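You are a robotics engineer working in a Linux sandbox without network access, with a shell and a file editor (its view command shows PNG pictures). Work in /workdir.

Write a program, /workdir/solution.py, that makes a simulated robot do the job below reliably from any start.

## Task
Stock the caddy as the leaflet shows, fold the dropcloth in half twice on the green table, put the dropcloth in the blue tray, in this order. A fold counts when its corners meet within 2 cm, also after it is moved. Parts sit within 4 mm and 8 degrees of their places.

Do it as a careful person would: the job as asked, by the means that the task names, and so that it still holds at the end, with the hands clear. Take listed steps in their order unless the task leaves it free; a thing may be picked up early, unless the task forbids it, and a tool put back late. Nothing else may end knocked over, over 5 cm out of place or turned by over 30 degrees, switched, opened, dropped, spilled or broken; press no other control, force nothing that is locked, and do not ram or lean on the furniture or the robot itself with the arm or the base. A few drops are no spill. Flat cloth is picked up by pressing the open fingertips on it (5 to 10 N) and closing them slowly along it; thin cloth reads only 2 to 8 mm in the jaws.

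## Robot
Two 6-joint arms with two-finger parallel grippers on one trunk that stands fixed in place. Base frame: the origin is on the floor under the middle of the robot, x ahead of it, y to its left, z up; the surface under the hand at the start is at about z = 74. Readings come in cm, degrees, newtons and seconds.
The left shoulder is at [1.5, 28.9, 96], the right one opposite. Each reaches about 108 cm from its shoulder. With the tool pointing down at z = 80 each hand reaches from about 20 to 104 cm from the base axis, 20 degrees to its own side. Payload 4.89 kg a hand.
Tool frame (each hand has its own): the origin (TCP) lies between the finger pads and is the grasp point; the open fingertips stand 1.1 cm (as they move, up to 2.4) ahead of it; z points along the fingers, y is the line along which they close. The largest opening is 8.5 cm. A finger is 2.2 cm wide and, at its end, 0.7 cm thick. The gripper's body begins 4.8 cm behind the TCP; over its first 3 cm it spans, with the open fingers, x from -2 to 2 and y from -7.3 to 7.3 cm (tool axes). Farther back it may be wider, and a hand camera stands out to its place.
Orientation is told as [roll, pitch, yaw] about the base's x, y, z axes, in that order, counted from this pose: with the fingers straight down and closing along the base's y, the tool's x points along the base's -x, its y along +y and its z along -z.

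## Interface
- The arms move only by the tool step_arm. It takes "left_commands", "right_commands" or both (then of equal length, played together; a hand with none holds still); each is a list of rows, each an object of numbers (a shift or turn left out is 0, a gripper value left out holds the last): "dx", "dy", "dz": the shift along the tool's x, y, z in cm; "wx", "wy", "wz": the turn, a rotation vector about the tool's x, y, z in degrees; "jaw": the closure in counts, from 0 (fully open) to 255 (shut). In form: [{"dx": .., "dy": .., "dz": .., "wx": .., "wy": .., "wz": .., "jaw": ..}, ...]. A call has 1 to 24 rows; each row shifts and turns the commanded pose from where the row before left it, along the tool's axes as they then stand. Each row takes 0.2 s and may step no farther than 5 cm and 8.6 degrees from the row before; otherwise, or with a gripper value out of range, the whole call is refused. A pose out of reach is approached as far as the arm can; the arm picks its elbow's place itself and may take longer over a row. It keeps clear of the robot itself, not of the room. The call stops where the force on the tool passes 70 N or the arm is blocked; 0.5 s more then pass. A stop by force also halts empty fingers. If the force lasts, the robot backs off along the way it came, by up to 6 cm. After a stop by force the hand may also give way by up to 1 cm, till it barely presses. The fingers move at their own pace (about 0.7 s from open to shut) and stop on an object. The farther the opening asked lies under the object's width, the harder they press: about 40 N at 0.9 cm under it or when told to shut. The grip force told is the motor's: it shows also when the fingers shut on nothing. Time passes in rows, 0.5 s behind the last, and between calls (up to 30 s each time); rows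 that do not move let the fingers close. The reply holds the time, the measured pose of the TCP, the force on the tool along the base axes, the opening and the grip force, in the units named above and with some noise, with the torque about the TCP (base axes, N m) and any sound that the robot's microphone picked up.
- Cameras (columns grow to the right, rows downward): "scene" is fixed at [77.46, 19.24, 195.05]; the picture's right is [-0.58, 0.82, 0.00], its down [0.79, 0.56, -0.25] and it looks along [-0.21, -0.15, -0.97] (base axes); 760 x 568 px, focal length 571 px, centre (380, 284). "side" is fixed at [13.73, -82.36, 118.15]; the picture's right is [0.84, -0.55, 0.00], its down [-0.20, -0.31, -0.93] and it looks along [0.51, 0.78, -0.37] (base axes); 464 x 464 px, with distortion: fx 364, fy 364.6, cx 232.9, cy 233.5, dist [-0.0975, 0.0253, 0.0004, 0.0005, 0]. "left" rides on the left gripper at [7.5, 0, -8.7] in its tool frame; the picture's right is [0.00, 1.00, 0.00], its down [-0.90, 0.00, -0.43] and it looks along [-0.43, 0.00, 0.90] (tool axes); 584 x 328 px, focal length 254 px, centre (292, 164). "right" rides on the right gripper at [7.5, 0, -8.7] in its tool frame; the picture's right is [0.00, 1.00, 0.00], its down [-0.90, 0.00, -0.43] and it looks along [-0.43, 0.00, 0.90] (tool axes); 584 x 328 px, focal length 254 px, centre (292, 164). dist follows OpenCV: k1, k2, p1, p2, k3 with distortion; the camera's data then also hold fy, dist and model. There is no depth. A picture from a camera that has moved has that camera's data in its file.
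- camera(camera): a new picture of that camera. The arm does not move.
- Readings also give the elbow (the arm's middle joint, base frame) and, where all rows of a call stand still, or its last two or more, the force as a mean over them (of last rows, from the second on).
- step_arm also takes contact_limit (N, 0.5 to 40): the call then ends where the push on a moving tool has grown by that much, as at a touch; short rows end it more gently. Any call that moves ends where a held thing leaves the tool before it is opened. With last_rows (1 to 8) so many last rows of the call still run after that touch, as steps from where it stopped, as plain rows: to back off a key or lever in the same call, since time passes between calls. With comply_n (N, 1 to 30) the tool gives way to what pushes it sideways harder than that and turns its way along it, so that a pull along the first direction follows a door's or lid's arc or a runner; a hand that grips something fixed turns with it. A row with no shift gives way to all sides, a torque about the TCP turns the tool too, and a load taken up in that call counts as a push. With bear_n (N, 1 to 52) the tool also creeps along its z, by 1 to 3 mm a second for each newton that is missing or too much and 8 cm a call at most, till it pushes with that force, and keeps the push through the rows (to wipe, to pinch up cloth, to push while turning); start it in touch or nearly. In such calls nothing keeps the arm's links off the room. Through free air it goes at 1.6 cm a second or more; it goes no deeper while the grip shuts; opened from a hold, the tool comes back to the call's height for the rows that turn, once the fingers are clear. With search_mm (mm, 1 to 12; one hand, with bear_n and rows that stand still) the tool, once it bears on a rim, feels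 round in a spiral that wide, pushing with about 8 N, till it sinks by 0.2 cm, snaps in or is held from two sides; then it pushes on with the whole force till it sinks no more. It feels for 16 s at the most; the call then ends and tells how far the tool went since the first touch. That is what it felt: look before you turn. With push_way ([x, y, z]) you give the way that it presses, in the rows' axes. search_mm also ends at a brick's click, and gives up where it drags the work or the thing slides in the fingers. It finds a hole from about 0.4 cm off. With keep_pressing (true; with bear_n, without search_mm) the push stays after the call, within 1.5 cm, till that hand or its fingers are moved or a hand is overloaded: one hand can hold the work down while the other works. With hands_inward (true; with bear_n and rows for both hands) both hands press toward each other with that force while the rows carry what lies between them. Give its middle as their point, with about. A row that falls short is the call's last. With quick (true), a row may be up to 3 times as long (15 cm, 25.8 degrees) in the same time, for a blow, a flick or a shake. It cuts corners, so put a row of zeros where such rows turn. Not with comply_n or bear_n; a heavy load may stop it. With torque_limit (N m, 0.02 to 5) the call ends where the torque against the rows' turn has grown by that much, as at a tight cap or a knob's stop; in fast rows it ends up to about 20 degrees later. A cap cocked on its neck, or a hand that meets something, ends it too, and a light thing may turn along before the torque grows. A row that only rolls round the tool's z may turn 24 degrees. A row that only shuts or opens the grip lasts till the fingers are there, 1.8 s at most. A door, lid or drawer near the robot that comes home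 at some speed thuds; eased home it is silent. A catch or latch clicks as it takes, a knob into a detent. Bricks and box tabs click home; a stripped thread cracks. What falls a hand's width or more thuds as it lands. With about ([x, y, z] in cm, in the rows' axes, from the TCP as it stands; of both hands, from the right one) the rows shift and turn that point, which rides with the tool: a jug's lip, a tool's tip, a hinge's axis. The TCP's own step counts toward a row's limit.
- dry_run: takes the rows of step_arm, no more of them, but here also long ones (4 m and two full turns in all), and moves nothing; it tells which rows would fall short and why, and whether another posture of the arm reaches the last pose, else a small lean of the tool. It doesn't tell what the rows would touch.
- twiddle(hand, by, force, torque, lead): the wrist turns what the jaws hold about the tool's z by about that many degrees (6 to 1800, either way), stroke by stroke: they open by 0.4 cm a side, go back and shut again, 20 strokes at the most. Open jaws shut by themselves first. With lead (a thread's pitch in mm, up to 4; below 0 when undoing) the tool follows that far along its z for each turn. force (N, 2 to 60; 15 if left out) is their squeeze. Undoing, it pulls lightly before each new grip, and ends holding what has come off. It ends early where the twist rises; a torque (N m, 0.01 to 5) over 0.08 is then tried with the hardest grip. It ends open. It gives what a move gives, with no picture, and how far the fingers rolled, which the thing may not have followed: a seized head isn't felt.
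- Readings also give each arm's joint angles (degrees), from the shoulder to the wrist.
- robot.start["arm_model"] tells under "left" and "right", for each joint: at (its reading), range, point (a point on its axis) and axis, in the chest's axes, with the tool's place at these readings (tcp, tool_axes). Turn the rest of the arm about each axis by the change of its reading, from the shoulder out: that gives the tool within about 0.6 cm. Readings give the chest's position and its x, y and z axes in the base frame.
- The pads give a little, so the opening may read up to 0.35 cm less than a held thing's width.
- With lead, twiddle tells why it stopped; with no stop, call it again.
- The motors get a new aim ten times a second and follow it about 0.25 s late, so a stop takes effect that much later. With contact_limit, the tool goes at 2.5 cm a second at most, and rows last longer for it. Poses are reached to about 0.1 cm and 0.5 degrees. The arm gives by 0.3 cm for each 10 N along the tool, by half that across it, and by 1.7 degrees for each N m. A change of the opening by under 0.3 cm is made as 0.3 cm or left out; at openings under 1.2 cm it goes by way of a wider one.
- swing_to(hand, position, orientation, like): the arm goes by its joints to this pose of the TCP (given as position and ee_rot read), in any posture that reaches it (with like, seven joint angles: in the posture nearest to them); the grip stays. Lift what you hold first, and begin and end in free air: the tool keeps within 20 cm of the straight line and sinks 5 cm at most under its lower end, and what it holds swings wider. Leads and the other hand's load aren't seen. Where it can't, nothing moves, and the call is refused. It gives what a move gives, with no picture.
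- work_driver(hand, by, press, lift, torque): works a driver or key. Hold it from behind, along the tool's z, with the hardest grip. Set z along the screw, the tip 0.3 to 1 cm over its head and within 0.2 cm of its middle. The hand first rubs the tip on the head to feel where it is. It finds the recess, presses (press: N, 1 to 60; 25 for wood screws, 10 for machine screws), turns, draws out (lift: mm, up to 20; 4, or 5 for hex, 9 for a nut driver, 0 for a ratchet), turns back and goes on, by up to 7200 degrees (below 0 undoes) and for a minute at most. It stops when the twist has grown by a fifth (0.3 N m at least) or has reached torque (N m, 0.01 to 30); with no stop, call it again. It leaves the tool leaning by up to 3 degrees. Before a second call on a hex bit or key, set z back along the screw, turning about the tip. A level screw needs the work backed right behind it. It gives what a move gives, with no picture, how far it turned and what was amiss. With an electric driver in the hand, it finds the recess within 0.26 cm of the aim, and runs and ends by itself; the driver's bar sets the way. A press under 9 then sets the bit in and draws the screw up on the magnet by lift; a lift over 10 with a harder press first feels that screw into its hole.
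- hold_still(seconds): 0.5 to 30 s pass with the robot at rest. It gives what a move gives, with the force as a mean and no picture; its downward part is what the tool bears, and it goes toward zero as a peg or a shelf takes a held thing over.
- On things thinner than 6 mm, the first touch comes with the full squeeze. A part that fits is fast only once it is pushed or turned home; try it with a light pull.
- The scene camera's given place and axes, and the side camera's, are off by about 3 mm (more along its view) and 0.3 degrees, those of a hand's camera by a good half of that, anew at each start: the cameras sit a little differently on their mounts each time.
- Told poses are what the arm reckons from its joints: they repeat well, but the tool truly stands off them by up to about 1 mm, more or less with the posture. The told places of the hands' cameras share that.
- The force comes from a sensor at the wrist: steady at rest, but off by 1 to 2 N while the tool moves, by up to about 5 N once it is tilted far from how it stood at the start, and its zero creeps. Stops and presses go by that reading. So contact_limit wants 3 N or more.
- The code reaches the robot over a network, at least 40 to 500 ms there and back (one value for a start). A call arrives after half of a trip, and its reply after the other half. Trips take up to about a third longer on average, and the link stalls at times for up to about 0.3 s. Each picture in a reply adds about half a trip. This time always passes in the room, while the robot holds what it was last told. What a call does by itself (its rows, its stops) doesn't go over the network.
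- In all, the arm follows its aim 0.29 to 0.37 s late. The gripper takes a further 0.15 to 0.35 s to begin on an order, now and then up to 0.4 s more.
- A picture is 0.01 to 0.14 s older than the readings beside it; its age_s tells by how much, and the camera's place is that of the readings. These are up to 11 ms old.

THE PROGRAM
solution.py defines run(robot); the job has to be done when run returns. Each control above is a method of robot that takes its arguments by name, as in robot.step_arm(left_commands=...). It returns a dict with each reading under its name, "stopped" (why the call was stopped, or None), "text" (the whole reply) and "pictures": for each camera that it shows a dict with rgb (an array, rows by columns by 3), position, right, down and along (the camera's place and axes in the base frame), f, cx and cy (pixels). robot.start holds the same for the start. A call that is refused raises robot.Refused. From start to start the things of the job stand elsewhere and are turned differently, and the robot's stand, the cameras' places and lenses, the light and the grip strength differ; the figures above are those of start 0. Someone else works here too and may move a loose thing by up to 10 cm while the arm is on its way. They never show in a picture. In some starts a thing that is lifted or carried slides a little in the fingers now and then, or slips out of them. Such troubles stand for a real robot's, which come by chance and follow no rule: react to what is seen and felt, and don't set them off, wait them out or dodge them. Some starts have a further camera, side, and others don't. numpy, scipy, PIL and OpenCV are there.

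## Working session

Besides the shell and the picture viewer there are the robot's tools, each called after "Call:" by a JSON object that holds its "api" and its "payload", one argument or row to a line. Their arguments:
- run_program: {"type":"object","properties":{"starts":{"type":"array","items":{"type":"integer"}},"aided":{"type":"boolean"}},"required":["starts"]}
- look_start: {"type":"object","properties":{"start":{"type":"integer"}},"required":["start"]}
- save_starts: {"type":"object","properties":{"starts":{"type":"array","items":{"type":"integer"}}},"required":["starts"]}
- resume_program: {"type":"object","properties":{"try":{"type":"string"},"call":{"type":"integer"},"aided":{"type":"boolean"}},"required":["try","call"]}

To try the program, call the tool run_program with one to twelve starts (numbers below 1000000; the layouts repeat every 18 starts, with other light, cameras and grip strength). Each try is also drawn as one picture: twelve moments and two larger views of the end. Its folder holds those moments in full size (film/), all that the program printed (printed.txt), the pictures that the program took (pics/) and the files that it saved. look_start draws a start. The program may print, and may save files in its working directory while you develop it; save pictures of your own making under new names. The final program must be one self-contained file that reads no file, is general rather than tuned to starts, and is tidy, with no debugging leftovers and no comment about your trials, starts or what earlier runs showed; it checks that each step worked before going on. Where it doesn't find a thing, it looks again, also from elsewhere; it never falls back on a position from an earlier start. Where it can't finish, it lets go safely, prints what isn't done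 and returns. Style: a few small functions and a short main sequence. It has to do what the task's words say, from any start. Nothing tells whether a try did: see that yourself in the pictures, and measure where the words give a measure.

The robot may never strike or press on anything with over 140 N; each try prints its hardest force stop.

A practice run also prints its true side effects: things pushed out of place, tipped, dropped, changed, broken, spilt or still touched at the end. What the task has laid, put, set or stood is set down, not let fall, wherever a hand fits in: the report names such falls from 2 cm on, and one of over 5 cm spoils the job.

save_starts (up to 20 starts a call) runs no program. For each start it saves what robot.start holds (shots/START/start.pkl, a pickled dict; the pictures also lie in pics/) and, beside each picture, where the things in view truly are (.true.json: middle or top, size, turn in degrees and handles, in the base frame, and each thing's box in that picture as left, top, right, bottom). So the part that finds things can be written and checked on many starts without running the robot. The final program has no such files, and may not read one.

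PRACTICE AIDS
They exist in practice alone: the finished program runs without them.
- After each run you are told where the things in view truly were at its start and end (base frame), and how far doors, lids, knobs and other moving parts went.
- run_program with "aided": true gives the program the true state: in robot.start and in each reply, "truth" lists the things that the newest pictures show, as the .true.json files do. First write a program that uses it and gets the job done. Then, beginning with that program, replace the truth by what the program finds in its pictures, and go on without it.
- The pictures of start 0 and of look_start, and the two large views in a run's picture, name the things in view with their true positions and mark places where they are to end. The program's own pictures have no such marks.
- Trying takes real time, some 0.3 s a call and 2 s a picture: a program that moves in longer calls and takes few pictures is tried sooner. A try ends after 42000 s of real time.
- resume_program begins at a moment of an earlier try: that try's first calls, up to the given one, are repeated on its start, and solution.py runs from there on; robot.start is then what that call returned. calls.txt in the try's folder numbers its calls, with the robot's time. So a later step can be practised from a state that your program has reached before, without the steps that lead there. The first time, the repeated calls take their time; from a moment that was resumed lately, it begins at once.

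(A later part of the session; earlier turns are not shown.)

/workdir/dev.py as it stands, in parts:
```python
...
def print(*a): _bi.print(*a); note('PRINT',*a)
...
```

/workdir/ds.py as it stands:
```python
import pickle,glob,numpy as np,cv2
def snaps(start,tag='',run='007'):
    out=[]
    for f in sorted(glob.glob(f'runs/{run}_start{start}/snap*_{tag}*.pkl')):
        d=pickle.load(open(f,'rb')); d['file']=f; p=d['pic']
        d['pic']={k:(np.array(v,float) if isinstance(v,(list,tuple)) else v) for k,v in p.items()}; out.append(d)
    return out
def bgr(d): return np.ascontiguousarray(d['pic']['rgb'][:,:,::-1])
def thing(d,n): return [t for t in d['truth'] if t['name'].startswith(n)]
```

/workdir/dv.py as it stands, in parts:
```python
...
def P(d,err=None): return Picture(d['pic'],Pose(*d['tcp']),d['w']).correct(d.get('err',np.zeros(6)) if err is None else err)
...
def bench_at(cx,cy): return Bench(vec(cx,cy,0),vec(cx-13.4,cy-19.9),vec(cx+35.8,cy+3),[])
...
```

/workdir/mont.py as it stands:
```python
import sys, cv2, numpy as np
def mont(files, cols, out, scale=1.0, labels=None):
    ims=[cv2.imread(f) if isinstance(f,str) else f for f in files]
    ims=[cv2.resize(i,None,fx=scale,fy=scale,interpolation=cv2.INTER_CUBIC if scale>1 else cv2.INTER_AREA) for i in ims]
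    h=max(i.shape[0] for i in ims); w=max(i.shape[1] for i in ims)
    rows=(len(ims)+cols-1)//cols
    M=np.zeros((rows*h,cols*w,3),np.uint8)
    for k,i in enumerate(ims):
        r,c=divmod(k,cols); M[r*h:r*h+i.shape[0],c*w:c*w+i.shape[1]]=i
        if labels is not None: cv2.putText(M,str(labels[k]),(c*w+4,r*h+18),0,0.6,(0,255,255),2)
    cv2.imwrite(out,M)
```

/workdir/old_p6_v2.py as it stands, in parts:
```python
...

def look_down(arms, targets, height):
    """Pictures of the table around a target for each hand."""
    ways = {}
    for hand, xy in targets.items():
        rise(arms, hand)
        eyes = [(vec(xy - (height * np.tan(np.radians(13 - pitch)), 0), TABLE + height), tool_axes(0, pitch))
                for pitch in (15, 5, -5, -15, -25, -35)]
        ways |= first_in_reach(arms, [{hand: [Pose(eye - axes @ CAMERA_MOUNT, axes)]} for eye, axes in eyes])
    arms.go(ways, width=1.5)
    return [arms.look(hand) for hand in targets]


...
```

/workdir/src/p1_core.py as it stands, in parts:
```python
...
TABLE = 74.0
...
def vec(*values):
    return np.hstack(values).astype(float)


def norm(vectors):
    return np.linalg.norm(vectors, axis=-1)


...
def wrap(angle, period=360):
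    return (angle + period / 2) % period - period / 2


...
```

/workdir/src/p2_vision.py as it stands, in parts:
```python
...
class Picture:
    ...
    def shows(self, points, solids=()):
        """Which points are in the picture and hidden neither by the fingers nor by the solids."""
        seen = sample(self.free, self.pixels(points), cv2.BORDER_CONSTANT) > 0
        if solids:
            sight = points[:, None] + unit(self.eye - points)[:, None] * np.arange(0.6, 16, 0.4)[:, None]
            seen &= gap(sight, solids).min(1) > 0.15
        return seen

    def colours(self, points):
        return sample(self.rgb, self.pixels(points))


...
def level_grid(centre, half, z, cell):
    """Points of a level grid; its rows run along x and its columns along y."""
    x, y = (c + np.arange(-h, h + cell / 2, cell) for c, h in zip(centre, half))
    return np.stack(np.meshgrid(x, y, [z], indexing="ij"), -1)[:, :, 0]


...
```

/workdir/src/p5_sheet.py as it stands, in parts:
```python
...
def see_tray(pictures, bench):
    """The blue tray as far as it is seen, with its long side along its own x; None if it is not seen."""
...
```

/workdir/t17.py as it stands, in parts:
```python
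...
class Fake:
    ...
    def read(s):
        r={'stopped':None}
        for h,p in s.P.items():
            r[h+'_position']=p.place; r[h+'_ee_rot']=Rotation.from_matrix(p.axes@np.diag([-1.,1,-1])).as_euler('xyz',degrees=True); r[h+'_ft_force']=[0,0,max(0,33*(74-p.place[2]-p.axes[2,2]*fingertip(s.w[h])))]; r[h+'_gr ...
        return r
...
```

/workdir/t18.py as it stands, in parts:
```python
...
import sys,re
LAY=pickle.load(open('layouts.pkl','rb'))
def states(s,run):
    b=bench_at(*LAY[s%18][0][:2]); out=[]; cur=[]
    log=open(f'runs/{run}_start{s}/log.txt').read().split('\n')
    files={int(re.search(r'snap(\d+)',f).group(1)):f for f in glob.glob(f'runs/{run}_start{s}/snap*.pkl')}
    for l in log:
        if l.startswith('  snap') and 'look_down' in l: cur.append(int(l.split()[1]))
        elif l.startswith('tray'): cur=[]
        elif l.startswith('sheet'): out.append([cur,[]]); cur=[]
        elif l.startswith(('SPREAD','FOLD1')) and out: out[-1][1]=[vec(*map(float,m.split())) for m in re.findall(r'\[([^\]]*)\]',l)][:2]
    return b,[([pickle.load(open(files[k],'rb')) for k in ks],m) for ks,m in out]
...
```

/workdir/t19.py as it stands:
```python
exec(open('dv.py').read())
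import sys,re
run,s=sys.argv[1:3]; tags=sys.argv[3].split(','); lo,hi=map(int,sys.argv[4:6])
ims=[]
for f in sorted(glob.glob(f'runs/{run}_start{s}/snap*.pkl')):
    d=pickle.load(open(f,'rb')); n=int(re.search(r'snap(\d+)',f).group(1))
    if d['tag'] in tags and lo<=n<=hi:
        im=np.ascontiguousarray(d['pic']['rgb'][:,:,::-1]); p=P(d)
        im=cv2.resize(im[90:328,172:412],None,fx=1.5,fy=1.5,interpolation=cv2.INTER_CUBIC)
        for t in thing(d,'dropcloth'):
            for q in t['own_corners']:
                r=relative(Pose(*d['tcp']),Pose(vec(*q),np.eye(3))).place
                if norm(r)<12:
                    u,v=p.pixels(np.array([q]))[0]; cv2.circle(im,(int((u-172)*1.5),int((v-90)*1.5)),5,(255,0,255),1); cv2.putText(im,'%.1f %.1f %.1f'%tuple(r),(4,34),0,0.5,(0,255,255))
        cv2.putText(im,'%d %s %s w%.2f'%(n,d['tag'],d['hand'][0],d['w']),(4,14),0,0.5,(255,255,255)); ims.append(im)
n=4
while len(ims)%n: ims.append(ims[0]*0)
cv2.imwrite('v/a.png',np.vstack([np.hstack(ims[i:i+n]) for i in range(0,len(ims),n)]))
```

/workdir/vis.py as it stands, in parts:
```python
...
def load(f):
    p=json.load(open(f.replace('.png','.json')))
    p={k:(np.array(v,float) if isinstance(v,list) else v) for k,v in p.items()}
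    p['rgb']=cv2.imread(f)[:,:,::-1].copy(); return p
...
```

View /workdir/v/a.png

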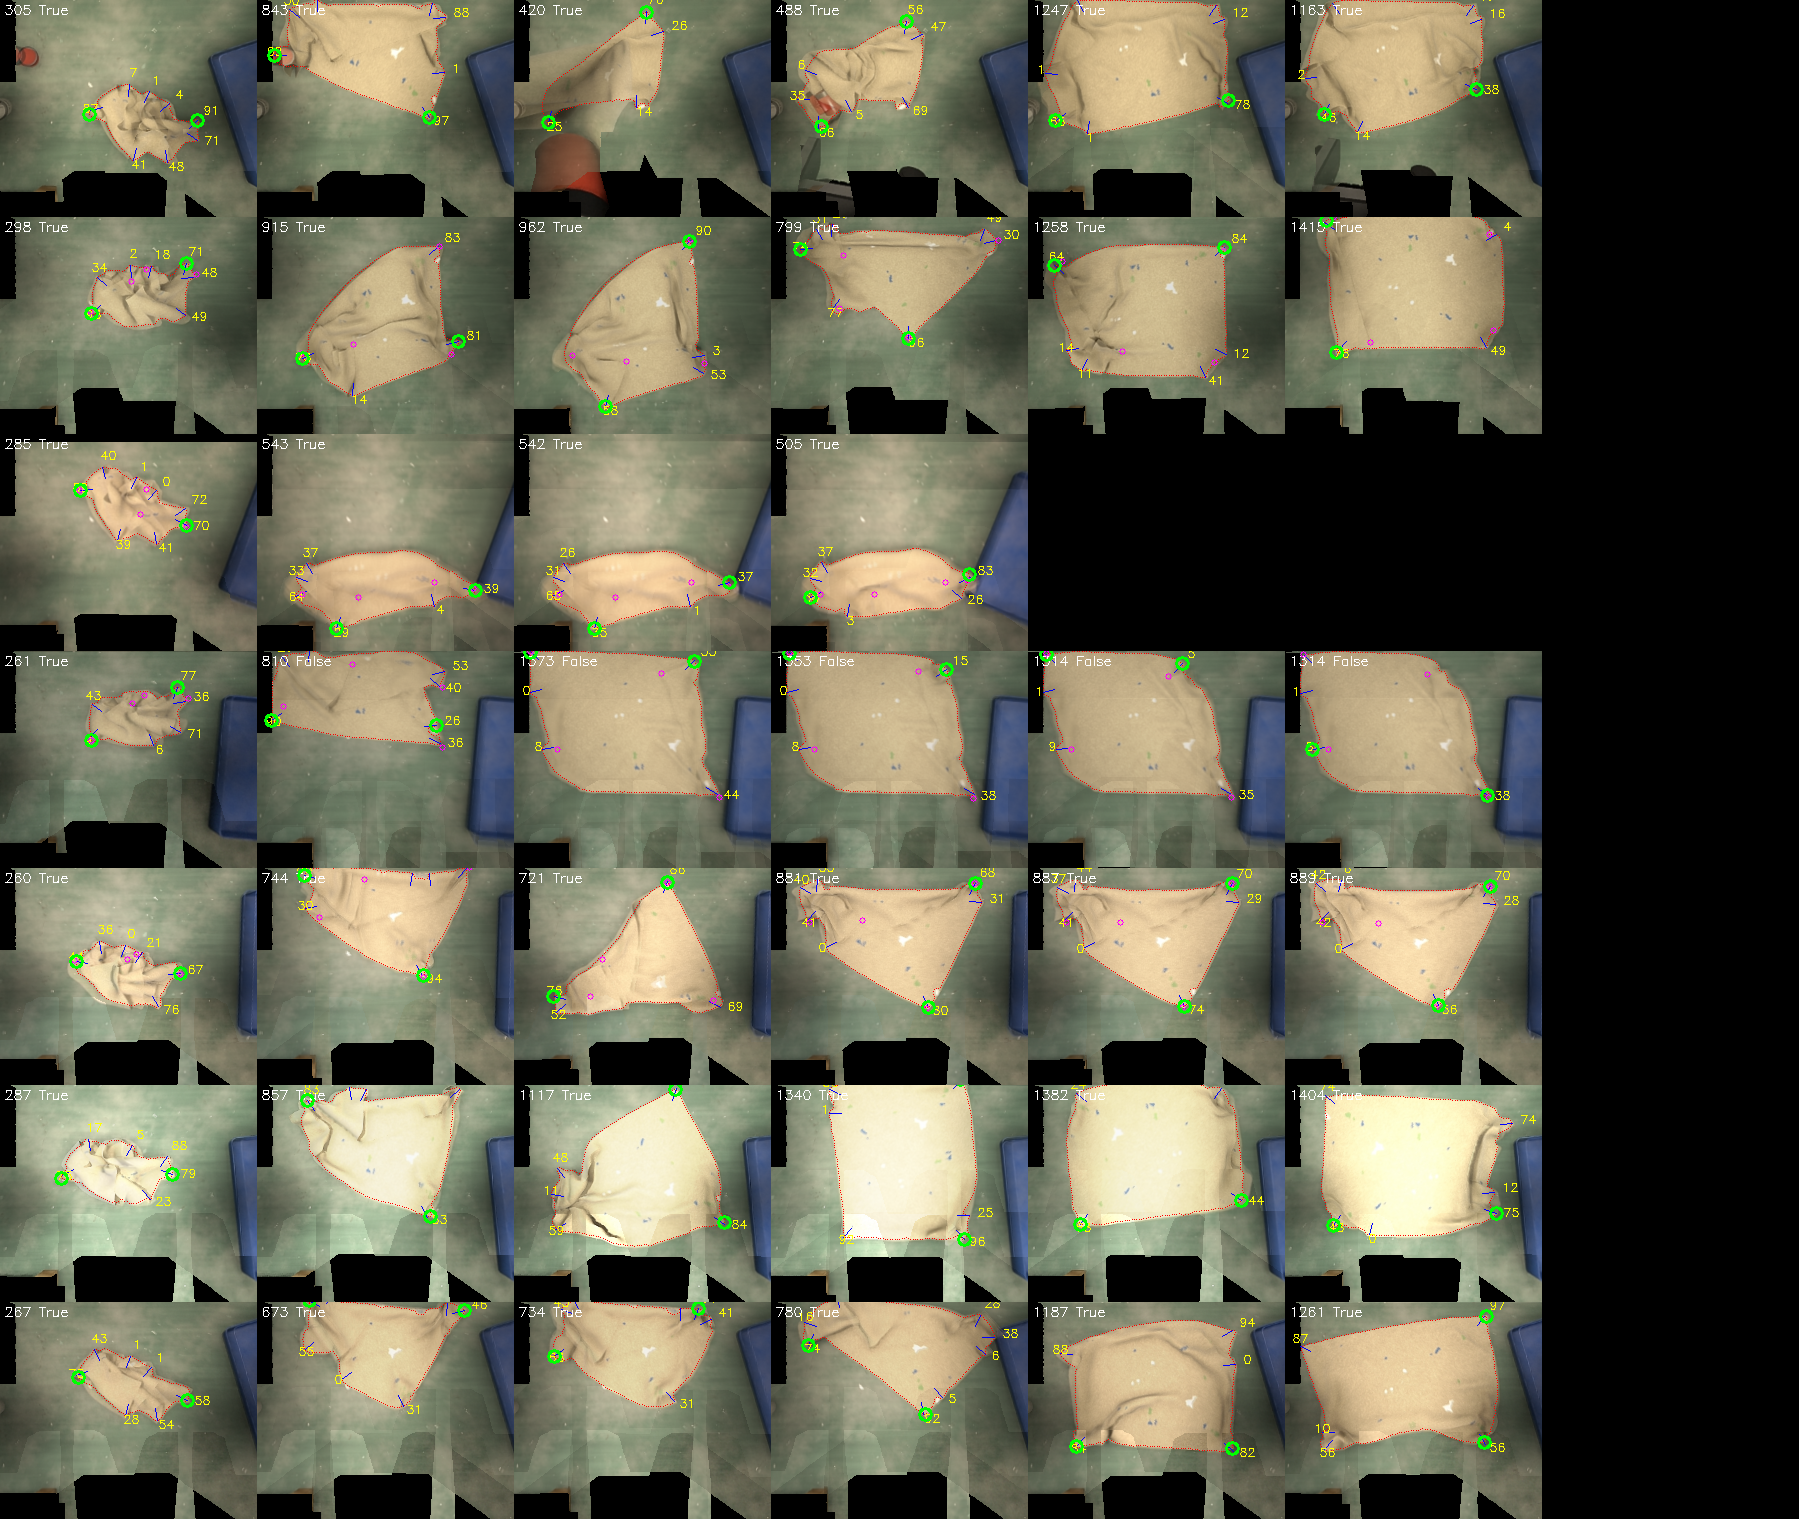

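```bash
cd /workdir && cat > t21.py <<'E'
import re,glob,numpy as np
for run in ('012','014'):
    W=[]
    for f in sorted(glob.glob(f'runs/{run}_start*/log.txt')):
        ws=[]
        for l in open(f):
            if l.startswith('PINCH'):
                l2=re.sub(r'\[[^\]]*\]','',l)
                ws.append('/'.join(m for m in re.findall(r'\([lr] +([\d.]+)',l2))); W+=[float(m) for m in re.findall(r'\([lr] +([\d.]+)',l2)]
        print(f.split('/')[1],' '.join(ws))
    W=np.array(W); print(run,len(W),'miss',(W<0.1).mean())
mx=[]
for f in sorted(glob.glob('runs/01[24]_start*/log.txt')):
    S=[[float(x) for x in m.split()] for m in re.findall(r'sides \[([^\]]*)\]',open(f).read())]
    D=[[float(x) for x in m.split()] for m in re.findall(r'diag \[([^\]]*)\]',open(f).read())]
    if S: print(f.split('/')[1],np.max(S,0),np.max(D,0))
E
python3 t21.py; grep -n "take_hold\|nudge\|PINCH" runs/014_start44/log.txt | sed -n 1,45p | cut -c1-200; python3 -c "
import json;print([t for t in json.load(open('shots/0/pics/000_scene.true.json')) if 'cloth' in str(t)][:1] if isinstance(json.load(open('shots/0/pics/000_scene.true.json')),list) else [t for t in json.load(open('shots/0/pics/000_scene.true.json'))['things'] if 'cloth' in str(t)])"
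```

```text
012_start18 0.24/0.24 0.13/4.72 0.32/0.24
012_start19 0.35/0.48 0.35/0.67 0.19/0.29 0.26/0.35 0.26/0.48 0.51/0.32
012_start20 0.36/0.27 0.27/0.45
012_start21 0.23/0.23 0.28/0.07 0.32/0.00 0.39/0.00 1.29/1.40 0.23/0.37
012_start22 0.24/0.35 0.20/0.77 0.24/0.48 2.75/2.29 1.72/1.87 2.88/2.93
012_start23 0.32/0.32 0.20/0.65
012_start24 0.16/0.27 0.82/0.66 0.23/0.23 0.43/0.27 0.31/0.23 0.47/0.35
012_start25 0.19/0.71 0.43/0.81 0.37/0.43 0.25/0.40 0.37/0.47 0.19/0.25
012_start26 0.16/0.39 0.32/0.37 0.32/0.23 0.23/0.28 0.23/0.28
012_start27 0.35/0.19 0.00/0.26 0.29/0.26 0.26/0.13
012_start28 0.72/0.24 0.20/0.24 0.24/0.24 0.24/0.32 0.24/0.44 0.12/0.28
012_start29 0.19/0.25 0.68/0.25 0.43/0.19 1.77/1.61 0.25/0.28 0.31/0.19
012 116 miss 0.034482758620689655
014_start42 0.25/0.19 0.12/0.19 0.00/0.40 0.31/0.25 0.00/0.25 0.19/0.15 0.00/0.25 0.25/0.19 0.40/0.25
014_start43 
014_start44 0.24/0.20 0.00/0.24 0.20/0.29 0.11/0.33 0.15/0.20 0.15/0.29 0.24/0.20 0.24/0.00 0.24/0.40
014_start45 
014_start46 0.20/0.25 0.00/0.15 0.20/0.25 0.15/0.00 0.00/0.25 0.28/0.40 0.20/0.33 0.20/0.15 0.20/0.20
014_start47 0.23/0.20 0.04/0.59 0.20/0.31 0.23/0.31 0.12/0.00 0.47/0.00
014_start48 0.23/0.29 0.16/0.31 0.23/0.44 0.21/0.23 0.23/0.21 0.23/0.16 0.23/0.31 0.23/0.13 0.23/0.23
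014_start49 0.32/0.25 0.00/0.32
014_start50 0.29/1.24 0.40/0.00 0.48/0.20 0.24/0.00 0.36/0.24 0.24/0.24 0.00/0.00 0.32/0.20 0.20/0.00
014_start51 0.27/0.21 0.24/0.27 0.24/0.15 0.39/0.27
014_start52 0.29/0.21 0.13/0.23 0.00/0.47 0.23/0.23 0.39/0.29 0.21/0.00 0.29/0.36 0.44/0.39 0.36/0.44
014_start53 
014 132 miss 0.14393939393939395
012_start19 [43.71 32.64 41.77 33.19] [51.98 48.94]
012_start20 [41.04 21.1  29.48 31.91] [36.72 42.85]
012_start21 [42.27 25.52 33.26 34.7 ] [59.83 40.06]
012_start22 [39.37 21.92 29.64 33.49] [33.87 46.2 ]
012_start23 [47.12 18.57 25.22 26.98] [36.66 39.48]
012_start26 [42.42 33.73 40.48 34.89] [48.52 50.29]
012_start27 [41.11 21.86 39.39 29.52] [34.3  45.31]
012_start28 [49.04 29.75 47.96 34.17] [57.06 55.56]
012_start29 [48.56 30.56 47.17 29.79] [51.48 53.3 ]
014_start42 [41.07 26.21 48.57 29.86] [51.4  54.84]
014_start44 [50.02 32.51 49.42 32.07] [47.03 57.7 ]
014_start45 [18.44 18.35 12.79 11.4 ] [ 9.96 27.84]
014_start46 [43.94 32.46 45.99 26.02] [56.33 45.37]
014_start47 [47.46 26.29 48.19 32.15] [55.02 43.92]
014_start48 [48.63 26.64 47.15 31.54] [54.82 55.15]
014_start49 [40.84 27.36 29.5  31.32] [37.2  47.47]
014_start50 [42.9  30.65 44.79 32.53] [54.27 51.79]
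014_start51 [49.59 30.95 50.39 31.01] [58.43 57.84]
014_start52 [50.41 32.34 50.05 34.5 ] [53.85 57.69]
014_start53 [15.97 17.05 14.99 12.81] [12.43 27.14]
241:  > take_hold l 14 [60.58, 21.28, 90.37] [-0.2, 0.0, -106.1] F [-0.5, 0.3, 0.2] w 3.52 0.0 t 308.2 944 
242:  > take_hold r 14 [68.28, 0.07, 90.33] [0.0, 0.1, 47.1] F [-0.2, 0.5, 1.1] w 3.56 0.0 t 308.2 944 
243:  > take_hold l 7 [60.51, 21.34, 77.57] [-0.2, 0.0, -106.0] F [-0.6, -0.2, 0.4] w 3.52 0.1 t 310.6 955 
244:  > take_hold r 7 [68.24, 0.08, 77.55] [0.0, 0.0, 47.0] F [-0.5, 0.4, 1.8] w 3.56 0.5 t 310.6 955 
245:  > take_hold l 8 [60.57, 21.27, 76.61] [-0.2, 0.0, -106.1] F [-0.7, 0.5, 1.8] w 3.52 0.0 t 313.1 979 stopped in row 8 (left hand): the force on the tool changed by as much as was asked; the comma
246:  > take_hold r 8 [68.24, 0.15, 77.05] [0.1, 0.0, 47.0] F [-0.5, 1.1, 3.2] w 3.56 0.4 t 315.1 1001 stopped in row 6 (right hand): the force on the tool changed by as much as was asked; the command
247:  > nudge l 3 [60.57, 21.27, 76.59] [-0.1, 0.0, -106.1] F [-0.6, 0.5, 3.4] w 3.52 0.1 t 316.6 1017 
248:  > nudge r 3 [68.24, 0.16, 77.01] [0.1, 0.0, 47.0] F [-0.4, 0.9, 4.1] w 3.61 0.5 t 316.6 1017 
249:  > nudge l 3 [60.58, 21.27, 76.56] [-0.1, 0.0, -106.1] F [-1.1, 0.9, 6.8] w 3.56 0.1 t 318.0 1035 
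250:  > nudge r 3 [68.21, 0.12, 76.98] [0.1, -0.1, 47.0] F [0.3, 1.1, 5.8] w 3.61 0.7 t 318.0 1035 
251:  > nudge l 3 [60.58, 21.27, 76.56] [-0.1, 0.0, -106.1] F [-1.0, 0.8, 6.7] w 3.56 0.1 t 320.1 1058 
252:  > nudge r 3 [68.24, 0.14, 76.96] [0.4, -0.2, 47.0] F [-0.8, 0.7, 7.3] w 3.56 0.9 t 320.1 1058 
253:  > nudge l 9 [62.26, 20.79, 76.67] [0.0, 0.2, -106.1] F [-2.4, 0.8, 6.8] w 0.68 3.9 t 323.1 1096 
254:  > nudge r 9 [67.04, 1.25, 77.04] [-0.4, 0.0, 47.0] F [1.5, -0.5, 6.5] w 0.55 4.5 t 323.1 1096 
255:  > take_hold l 3 [63.2, 20.51, 78.91] [0.0, 0.1, -106.1] F [-0.3, 0.2, -0.2] w 0.24 24.1 t 325.4 1125 
256:  > take_hold r 3 [66.24, 1.98, 79.2] [-0.2, 0.1, 47.0] F [-0.5, 0.2, 0.1] w 0.2 24.0 t 325.4 1125 
257:PINCH ((l [60.5  21.36] [ 0.96 -0.28] 0.24 24.10) (r [68.35  0.04] [-0.73  0.68] 0.20 24.00))
300:  > take_hold l 8 [49.25, 20.4, 90.34] [-0.1, 0.5, -55.3] F [-0.6, 0.1, 0.5] w 3.52 0.1 t 361.9 1428 
301:  > take_hold r 8 [49.68, -13.5, 90.3] [-0.2, 0.4, 53.9] F [-0.2, 0.4, 0.8] w 3.48 0.1 t 361.9 1428 
302:  > take_hold l 7 [49.26, 20.41, 77.52] [-0.1, 0.4, -55.3] F [-0.8, 0.2, 0.3] w 3.52 0.0 t 364.2 1440 
303:  > take_hold r 7 [49.69, -13.59, 77.5] [-0.1, 0.0, 53.9] F [-0.6, 0.8, 0.2] w 3.48 0.1 t 364.2 1440 
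304:  > take_hold l 8 [49.26, 20.41, 76.49] [-0.2, 0.5, -55.3] F [-1.1, 0.6, 1.3] w 3.56 0.0 t 366.8 1462 stopped in row 8 (left hand): the force on the tool changed by as much as was asked; the comma
305:  > take_hold r 8 [49.68, -13.53, 76.51] [-0.1, 0.0, 53.9] F [-0.5, 0.8, 1.8] w 3.52 0.3 t 369.2 1486 stopped in row 8 (right hand): the force on the tool changed by as much as was asked; the comm
306:  > nudge l 3 [49.27, 20.41, 76.47] [-0.2, 0.5, -55.3] F [-1.4, 1.1, 4.5] w 3.56 0.0 t 370.7 1500 
307:  > nudge r 3 [49.68, -13.53, 76.48] [-0.2, -0.1, 53.9] F [-1.1, 0.5, 5.1] w 3.52 0.5 t 370.7 1500 
308:  > nudge l 3 [49.27, 20.41, 76.46] [-0.2, 0.5, -55.3] F [-2.1, 1.2, 8.0] w 3.56 0.6 t 372.1 1518 
309:  > nudge r 3 [49.68, -13.53, 76.48] [-0.2, -0.1, 53.9] F [-1.0, 0.1, 5.7] w 3.52 1.0 t 372.1 1518 
310:  > nudge l 9 [47.91, 19.43, 76.56] [-0.1, 0.3, -55.3] F [1.0, 0.9, 4.9] w 0.0 17.9 t 375.1 1553 
311:  > nudge r 9 [48.28, -12.55, 76.59] [-0.5, -0.3, 53.9] F [1.0, 0.4, 4.8] w 0.24 23.5 t 375.1 1553 
312:  > take_hold l 3 [46.95, 18.9, 78.84] [-0.2, 0.3, -55.3] F [-0.2, 0.7, -0.1] w 0.0 18.2 t 376.7 1573 
313:  > take_hold r 3 [47.47, -11.92, 78.88] [-0.3, -0.1, 53.9] F [-0.8, 0.1, -0.3] w 0.24 24.0 t 376.7 1573 
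314:PINCH ((l [49.3 20.4] [-0.83 -0.56] 0.00 18.20) (r [ 49.65 -13.54] [-0.81  0.59] 0.24 24.00))
369:  > take_hold l 10 [82.33, -1.7, 90.47] [0.1, -0.1, -20.6] F [-0.9, 0.0, -0.6] w 3.52 0.0 t 415.5 1813 
370:  > take_hold r 10 [41.63, -11.51, 90.32] [0.2, 0.0, -62.0] F [-0.6, 0.5, 1.1] w 3.48 0.1 t 415.5 1813 
371:  > take_hold l 7 [82.34, -1.68, 77.61] [0.1, -0.2, -20.6] F [-0.5, 0.5, 0.2] w 3.52 0.1 t 417.8 1825 
372:  > take_hold r 7 [41.65, -11.52, 77.47] [0.2, 0.1, -61.9] F [-0.5, 0.6, 0.4] w 3.48 0.1 t 417.8 1825 
373:  > take_hold l 8 [82.38, -1.71, 76.52] [0.0, -0.2, -20.6] F [-1.1, 0.2, 1.9] w 3.56 0.4 t 420.5 1850 stopped in row 8 (left hand): the force on the tool changed by as much as was asked; the comma
374:  > take_hold r 8 [41.68, -11.48, 76.61] [0.2, 0.1, -61.9] F [-0.4, 0.5, 2.3] w 3.48 0.2 t 422.8 1875 stopped in row 8 (right hand): the force on the tool changed by as much as was asked; the comm
375:  > nudge l 3 [82.38, -1.71, 76.5] [0.0, -0.3, -20.6] F [-0.8, 0.4, 3.3] w 3.56 0.7 t 424.2 1889 
376:  > nudge r 3 [41.68, -11.48, 76.58] [0.3, 0.1, -61.9] F [-0.9, 0.3, 5.4] w 3.48 0.4 t 424.2 1889 
377:  > nudge l 3 [82.4, -1.72, 76.49] [-0.1, -0.3, -20.7] F [-2.2, 1.1, 5.6] w 3.56 0.0 t 425.6 1903 
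378:  > nudge r 3 [41.69, -11.48, 76.57] [0.3, 0.1, -61.9] F [-0.9, -0.2, 5.9] w 3.48 0.4 t 425.6 1903 
379:  > nudge l 9 [81.84, -3.3, 76.59] [0.1, -0.4, -20.8] F [-0.2, 2.3, 5.4] w 0.2 23.7 t 428.7 1935 
380:  > nudge r 9 [43.2, -10.66, 76.69] [0.2, 0.2, -61.9] F [-2.1, -0.1, 5.9] w 0.29 24.0 t 428.7 1935 
381:  > take_hold l 3 [81.38, -4.27, 78.84] [0.0, -0.3, -20.7] F [-0.5, 0.3, -0.7] w 0.2 24.6 t 430.2 1955 
[{'name': 'dropcloth', 'centre': [63.3, 17.6, 76.4], 'corners': [[54.9, 12.2, 77.3], [62.1, 4.3, 76.0], [74.4, 24.1, 74.6], [63.3, 31.5, 74.1]], 'top_z': 82.6, 'own_corners': [[59.6, 22.4, 74.1], [62.1, 4.3, 76.0], [65.2, 19.8, 81.4], [68.7, 32.1, 74.1]], 'lies_open': 0.18, 'box': [361, 323, 465, 438]}]
```

```bash
cd /workdir && sed -n 53,96p old_p6_v2.py; grep -h "^V " runs/012_start*/log.txt | cut -c1-80; cat > t22.py <<'E'
exec(open('dv.py').read())
import sys,re
LAY=pickle.load(open('layouts.pkl','rb'))
run='014'; ims=[]; good=[]
for s in range(42,53):
    b=bench_at(*LAY[s%18][0][:2]); cur=[]; last=[]
    log=open(f'runs/{run}_start{s}/log.txt').read().split('\n')
    files={int(re.search(r'snap(\d+)',f).group(1)):f for f in glob.glob(f'runs/{run}_start{s}/snap*.pkl')}
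    w=(4,3.5)[s%18//6%2]
    for l in log:
        if l.startswith('  snap') and 'look_down' in l: cur.append(int(l.split()[1]))
        elif l.startswith('tray'): cur=[]
        elif l.startswith('sheet'): last=cur; cur=[]
        elif l.startswith('PINCH'):
            for h,xy,inw,wd in re.findall(r'\(([lr]) \[([^\]]*)\] \[([^\]]*)\] ([\d.]+)',l):
                if float(wd)>0.14: continue
                xy,inw=vec(*map(float,xy.split())),vec(*map(float,inw.split()))
                ds=[pickle.load(open(files[k],'rb')) for k in last]; pics=[P(d) for d in ds]
                grid=level_grid(xy,(8,8),TABLE+0.2,0.07)
                p=max(pics,key=lambda p:p.shows(grid).mean()*100-norm(p.place[:2]-xy) if hasattr(p,'place') else p.shows(grid).mean())
                im=np.ascontiguousarray(p.colours(grid).astype(np.uint8)[:,:,::-1])
                px=lambda q:tuple(int(v) for v in ((q[:2]-grid[0,0,:2])/0.07)[::-1])
                al=vec(-inw[1],inw[0])
                for sg in(-1,1):
                    cv2.polylines(im,[np.array([px(xy+inw*sg*a+al*c) for a,c in((w/2,-1.1),(w/2+.7,-1.1),(w/2+.7,1.1),(w/2,1.1))])],True,(255,0,0))
                for t in thing(ds[0],'dropcloth'):
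                    for q in t['own_corners']: cv2.circle(im,px(vec(*q)),4,(255,0,255),1)
                cv2.putText(im,f'{s} {h} {wd}',(4,14),0,0.5,(255,255,255)); ims.append(im)
n=7
while len(ims)%n: ims.append(ims[0]*0)
cv2.imwrite('v/a.png',np.vstack([np.hstack(ims[i:i+n]) for i in range(0,len(ims),n)]))
E
python3 t22.py
```

```text
def fingertips_at(xy, height, axes, opening=0.0):
    """The tool pose with the fingertips' lowest edge at this height over the table."""
    return Pose(vec(xy, TABLE + height + 1.1 * abs(axes[2, 0])) - axes[:, 2] * fingertip(opening), axes)


def closing_axes(direction, near, pitch=0):
    """Tool axes that close along a direction, with the yaw that is nearest to near."""
    return tool_axes(near + wrap(heading(direction) - 90 - near, 180), pitch)


def approach(pinch):
    low = fingertips_at(pinch.xy, 0.2, pinch.axes, pinch.opening)
    return [shifted(low, (0, 0, 11) - 3 * low.axes[:, 2]), shifted(low, -3 * low.axes[:, 2]), shifted(low, -0.8 * low.axes[:, 2])]


def gathered(pinch):
    """Where the fingertips are once they have shut."""
    return pinch.xy + pinch.inward * pinch.opening / 2


def finger_rows(pinch, widths):
    """Rows that take the fingers through these openings while the inner fingertip stays where it is."""
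    way = -np.sign(pinch.axes[:2, 1] @ pinch.inward) / 2
    return [{"dy": way * (after - before), "jaw": jaw_counts(after)} for before, after in zip(widths, widths[1:])]


def take_hold(arms, pinches):
    """Press the open fingertips on the cloth and gather it between them."""
    opening = next(iter(pinches.values())).opening
    arms.go({hand: approach(pinch)[:1] for hand, pinch in pinches.items()}, width=opening)
    arms.go({hand: approach(pinch)[1:] for hand, pinch in pinches.items()}, step=(3.5, 1.2))
    widths = [*np.linspace(opening, 1.4, int((opening - 1.4) / 0.4) + 1), 0]
    arms.send({hand: [{}] * 5 + finger_rows(pinch, widths) + [{}] * 3 for hand, pinch in pinches.items()}, bear_n=V["force"])
    for hand in pinches:
        arms.aim[hand] = shifted(arms.pose(hand), 0.3 * arms.pose(hand).axes[:, 2])
    arms.go({hand: [shifted(arms.aim[hand], vec(pinch.inward, 2))] for hand, pinch in pinches.items()}, step=1)
    note("PINCH", [(hand[0], arms.width(hand), arms.squeeze(hand)) for hand in pinches])
    for hand in pinches: arms.look(hand)
    truth(arms)
    if min(arms.width(hand) for hand in pinches) < 0.06:
        raise Setback("the fingers did not get hold of the cloth")


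def let_go_of_cloth(arms, hands, opening=4.0):
V {'force': 8, 'spread_w': 5.0, 'fold_w': 4.0, 'diagonal': False, 'tilt': 0, 'ir
V {'force': 8, 'spread_w': 6, 'fold_w': 5.5, 'diagonal': False, 'tilt': 0, 'iron
V {'force': 8, 'spread_w': 5.0, 'fold_w': 4.5, 'diagonal': True, 'tilt': 0, 'iro
V {'force': 8, 'spread_w': 4, 'fold_w': 4.0, 'diagonal': False, 'tilt': 30, 'iro
V {'force': 12, 'spread_w': 5.0, 'fold_w': 3.2, 'diagonal': False, 'tilt': 0, 'i
V {'force': 6, 'spread_w': 5.0, 'fold_w': 6, 'diagonal': True, 'tilt': 0, 'iron'
V {'force': 8, 'spread_w': 5.0, 'fold_w': 4.0, 'diagonal': False, 'tilt': 0, 'ir
V {'force': 8, 'spread_w': 6, 'fold_w': 5.5, 'diagonal': False, 'tilt': 0, 'iron
V {'force': 8, 'spread_w': 5.0, 'fold_w': 4.5, 'diagonal': True, 'tilt': 0, 'iro
V {'force': 8, 'spread_w': 4, 'fold_w': 4.0, 'diagonal': False, 'tilt': 30, 'iro
V {'force': 12, 'spread_w': 5.0, 'fold_w': 3.2, 'diagonal': False, 'tilt': 0, 'i
V {'force': 6, 'spread_w': 5.0, 'fold_w': 6, 'diagonal': True, 'tilt': 0, 'iron'
```

View /workdir/v/a.png

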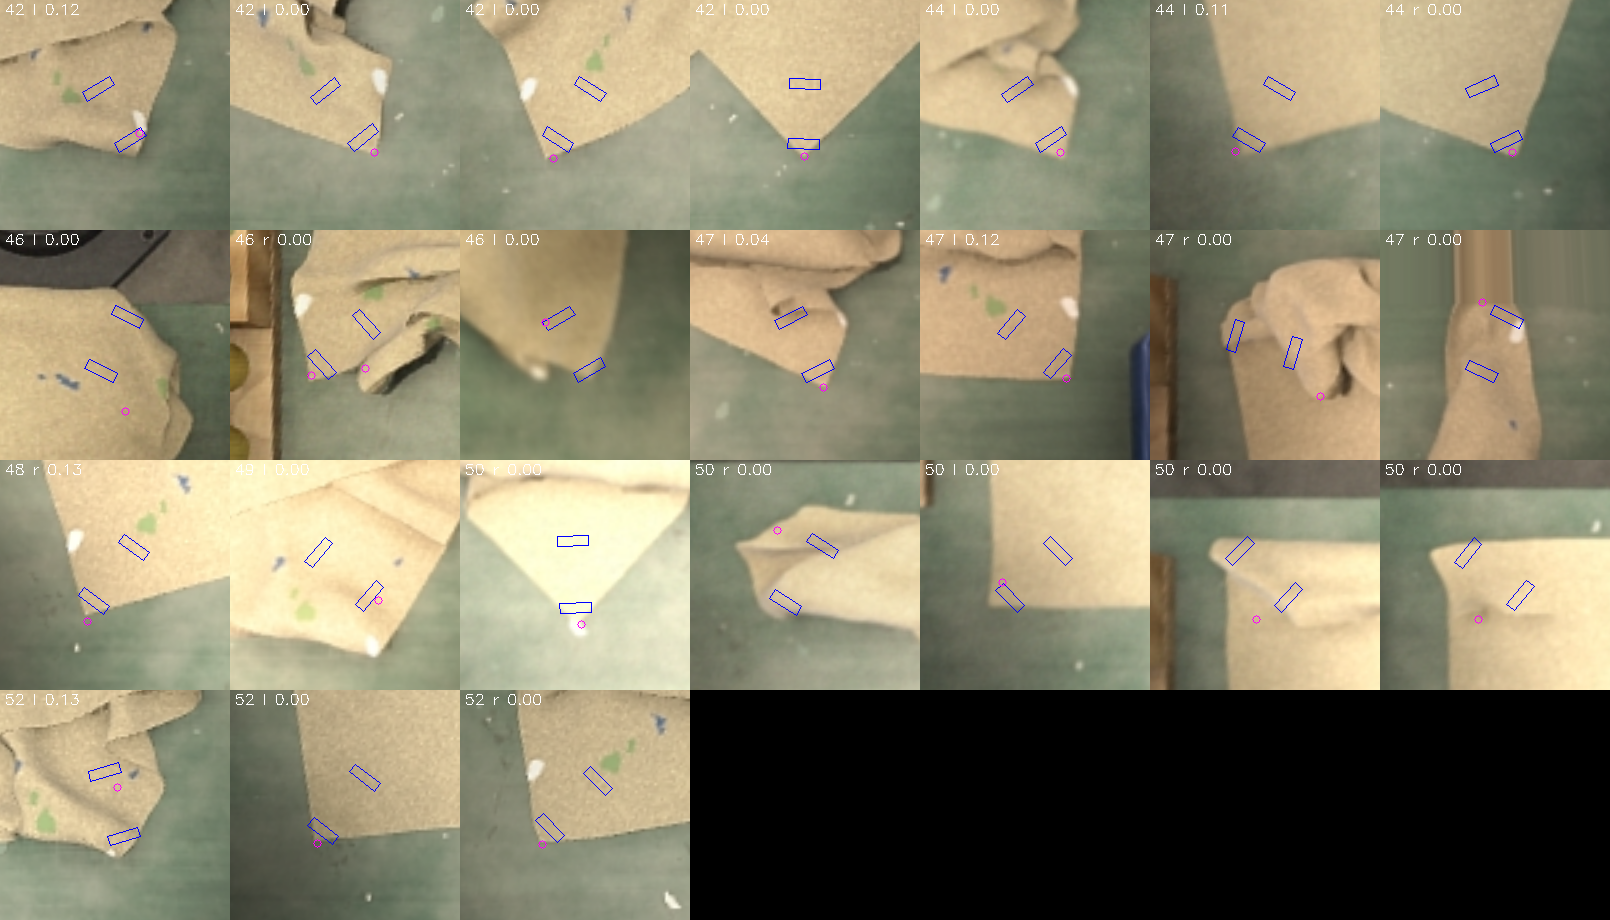

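```bash
cd /workdir && python3 t19.py 012 28 take_hold,spread 0 200 && cp v/a.png v/b.png && python3 t19.py 014 48 take_hold,let_go_of_cloth 0 400; ls runs/014_start48 | grep -c snap; python3 -c "
import cv2
for f in 'ab':
    im=cv2.imread(f'/workdir/v/{f}.png'); print(im.shape); cv2.imwrite(f'/workdir/v/{f}.png',im[:357*4])"
```

```text
126
(2142, 1440, 3)
(1785, 1440, 3)
```

View /workdir/v/b.png

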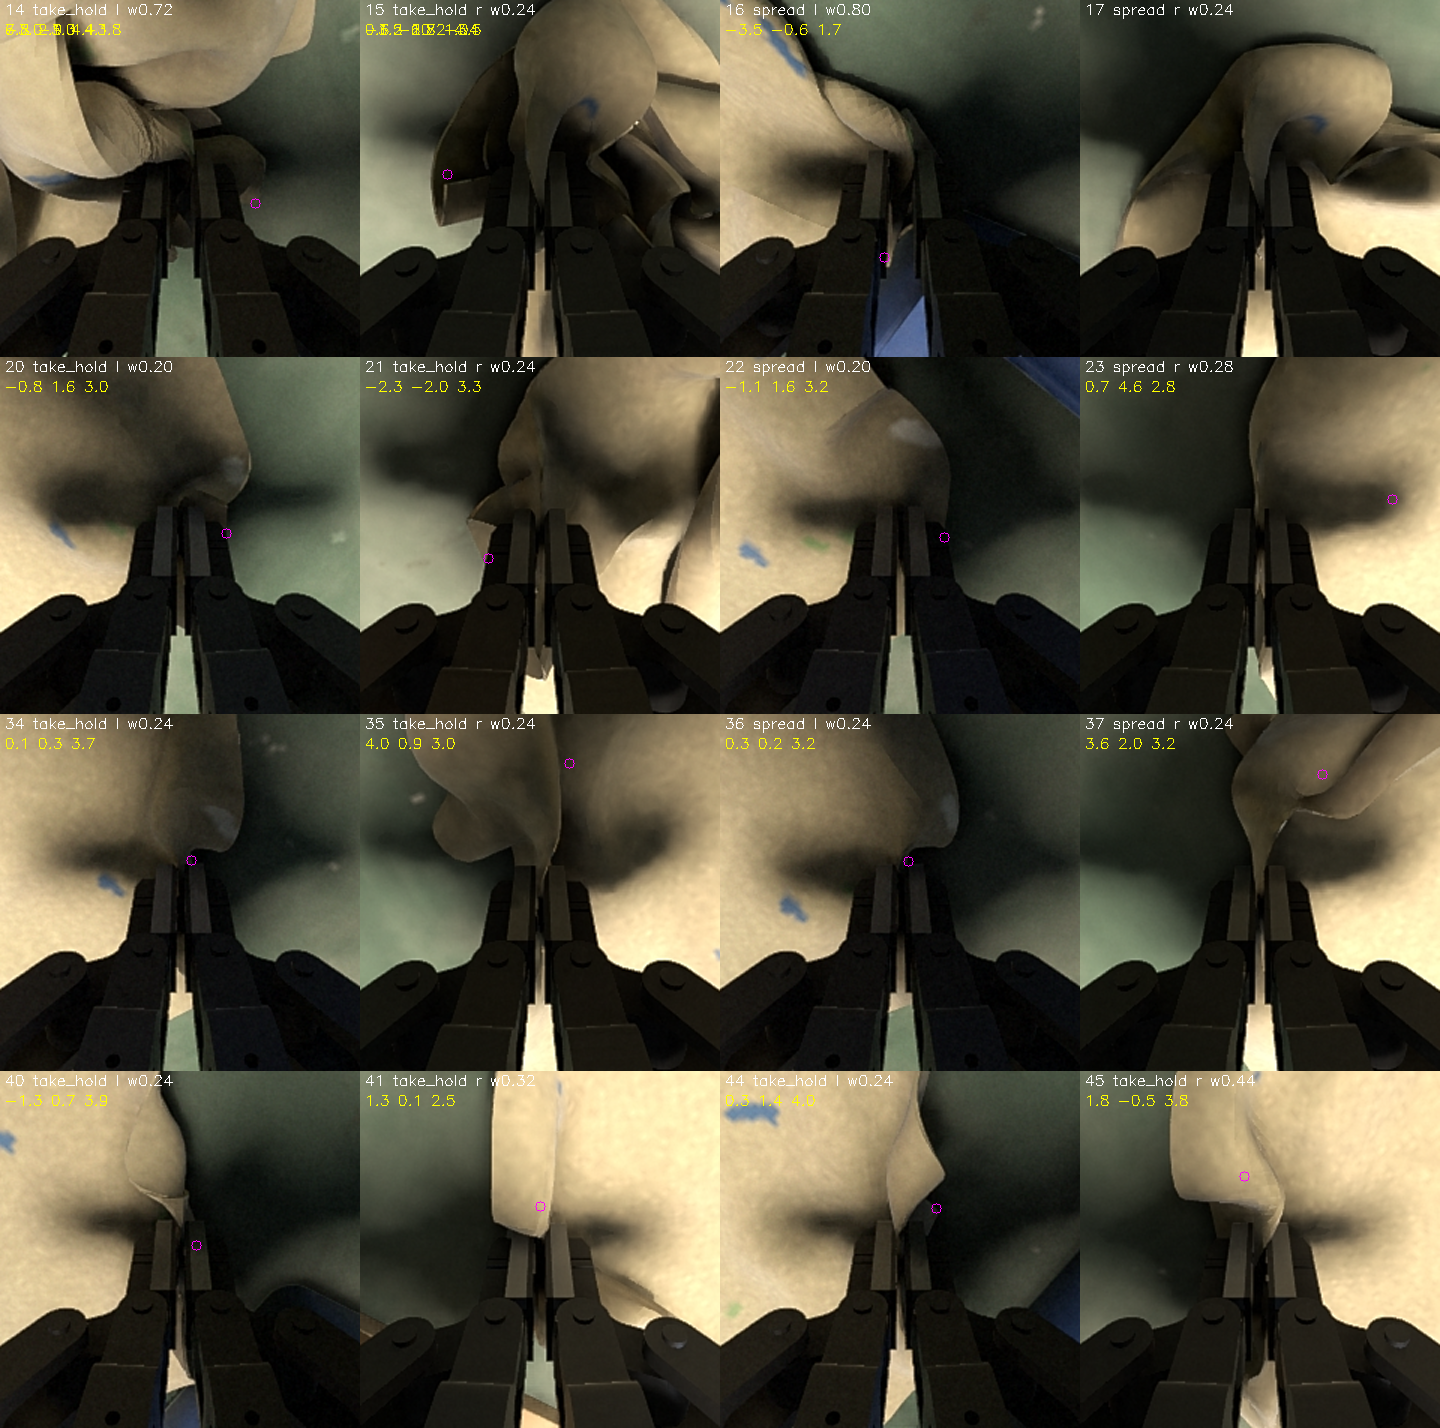

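```bash
cd /workdir && for s in 45 53 47 49 51; do echo == $s; grep -n "^sheet\|^tray\|^PRINT opening\|^SPREAD" runs/014_start$s/log.txt | cut -c1-330 | tail -4 | head -3; grep -c unreachable runs/014_start$s/log.txt;  grep unreachable runs/014_start$s/log.txt | tail -2 | cut -c1-420; done; python3 - <<'E'
import pickle,numpy as np
L=pickle.load(open('layouts.pkl','rb'))
for k in range(18):
    c,T=L[k]; t=[t for t in T if 'tray' in t['name']][0]; d=[t for t in T if 'cloth' in t['name']][0]
    p=t.get('centre') or t.get('top')
    print(k,np.round(c[:2],0),'tray',np.round(np.array(p[:2])-c[:2],0),round(t.get('yaw',0)),'cloth',np.round(np.array(d['centre'][:2])-c[:2],0),np.round(np.array(d['centre'][:2])))
E
```

```text
== 45
330:sheet 264.70 True ([[47.92  3.69]
335:PRINT opening the cloth: there is no way to do it within reach
340:sheet 264.18 True ([[47.88  3.59]
0
== 53
351:sheet 292.69 True ([[51.87 -4.58]
356:PRINT opening the cloth: there is no way to do it within reach
361:sheet 291.26 True ([[51.87 -4.58]
1
  unreachable ((l ([ 84.46  53.41 108.56])))
== 47
570:sheet 272.17 True ([[30.86 27.52]
575:PRINT opening the cloth: there is no way to do it within reach
584:sheet 270.92 True ([[30.93 27.91]
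9
  unreachable ((l ([65.93 31.49 90.34] [65.93 31.49 76.04] [ 71.93  28.1  106.72] [ 72.7   21.25 131.43])) (r ([37.5  29.25 90.34] [37.5  29.25 76.04] [ 53.74   9.05 106.72] [ 72.7  -5.2 131.6])))
  unreachable ((l ([65.93 31.49 90.34] [65.93 31.49 76.04] [ 71.93  28.1  106.72] [ 72.7   21.25 131.43])) (r ([37.5  29.25 90.34] [37.5  29.25 76.04] [ 53.74   9.05 106.72] [ 72.7  -5.2 131.6])))
== 49
301:sheet 241.03 True ([[ 40.52 -16.99]
306:SPREAD ([42.87  5.17] [ 47.95 -16.85]) -10.00 10
356:sheet 484.31 True ([[ 28.05 -29.73]
0
== 51
531:sheet 888.11 True ([[ 30.52 -33.03]
548:PRINT opening the cloth: there is no way to do it within reach
557:sheet 886.52 True ([[ 30.55 -33.03]
45
  unreachable ((l ([29.21 14.54 90.35] [30.01 15.33 76.25] [ 50.02  13.69 106.72] [ 66.72  13.35 131.48])) (r ([ 29.78 -29.1   90.35] [ 30.44 -30.02  76.25] [ 50.3  -29.5  106.72] [ 66.72 -29.95 131.38])))
  unreachable ((l ([29.21 14.54 90.35] [30.01 15.33 76.25] [ 50.02  13.69 106.72] [ 66.72  13.35 131.48])) (r ([ 29.78 -29.1   90.35] [ 30.44 -30.02  76.25] [ 50.3  -29.5  106.72] [ 66.72 -29.95 131.38])))
0 [ 44. -28.] tray [16. 79.] -72 cloth [19. 46.] [63. 18.]
1 [ 54. -23.] tray [21. 90.] -86 cloth [ 8. 45.] [62. 22.]
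2 [ 34. -23.] tray [17. 82.] -110 cloth [ 7. 42.] [41. 19.]
3 [ 39. -33.] tray [19. 76.] -95 cloth [ 6. 44.] [45. 11.]
4 [ 39. -28.] tray [13. 82.] -92 cloth [16. 40.] [54. 12.]
5 [ 39. -38.] tray [ 9. 87.] -101 cloth [12. 48.] [52. 10.]
6 [ 54. -33.] tray [19. 81.] -84 cloth [10. 38.] [64.  5.]
7 [ 39. -33.] tray [ 9. 82.] -73 cloth [10. 42.] [49.  9.]
8 [ 49. -33.] tray [14. 85.] -113 cloth [15. 43.] [64. 10.]
9 [ 49. -38.] tray [ 7. 80.] -79 cloth [ 8. 48.] [57. 10.]
10 [ 54. -38.] tray [ 8. 77.] -73 cloth [ 9. 41.] [63.  3.]
11 [ 44. -33.] tray [19. 83.] -89 cloth [13. 49.] [57. 16.]
12 [ 54. -48.] tray [ 8. 85.] -90 cloth [ 7. 44.] [61. -4.]
13 [ 39. -48.] tray [16. 83.] -87 cloth [ 8. 40.] [47. -8.]
14 [ 49. -33.] tray [13. 87.] -95 cloth [ 8. 40.] [57.  7.]
15 [ 39. -48.] tray [20. 84.] -111 cloth [15. 43.] [54. -5.]
16 [ 44. -38.] tray [19. 83.] -84 cloth [13. 47.] [57.  9.]
17 [ 44. -33.] tray [22. 86.] -88 cloth [13. 38.] [57.  5.]
```

```bash
cd /workdir
cp src/p6_cloth.py old_p6_v3.py; grep -n "tray\|snap.*look_down" runs/014_start43/log.txt | cut -c1-200 | tail; cat > t23.py <<'E'
exec(open('dv.py').read())
LAY=pickle.load(open('layouts.pkl','rb'))
ims=[]
for s in range(42,54):
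    b=bench_at(*LAY[s%18][0][:2]); S=snaps(s,'look_down','014'); t=[t for t in LAY[s%18][1] if 'tray' in t['name']][0]
    r=see_tray([P(S[0])],b); print(s,r.xy-t['centre'][:2],round(wrap(r.yaw-t['yaw']-90,180),1),r.half+2,[ (x['centre'],x['yaw']) for x in thing(S[0],'blue')+thing(S[0],'tray')], t['centre'])
    if s==43: cv2.imwrite('v/a.png',np.vstack([bgr(d) for d in S[:3]]))
print(t)
E
python3 t23.py
```

```text
225:  snap 46 look_down l
227:  snap 47 look_down l
229:  snap 48 look_down l
231:  snap 49 look_down l
233:  snap 50 look_down l
234:EXC tray Traceback (most recent call last):
238:  File "solution.py", line 1118, in find_tray
239:    raise Unfinished("the blue tray was not found")
240:<run_path>.Unfinished: the blue tray was not foundTraceback (most recent call last):
  File "/workdir/t23.py", line 6, in <module>
    r=see_tray([P(S[0])],b); print(s,r.xy-t['centre'][:2],round(wrap(r.yaw-t['yaw']-90,180),1),r.half+2,[ (x['centre'],x['yaw']) for x in thing(S[0],'blue')+thing(S[0],'tray')], t['centre'])
                                          ~^^^^^^^^^^
KeyError: 'centre'
```

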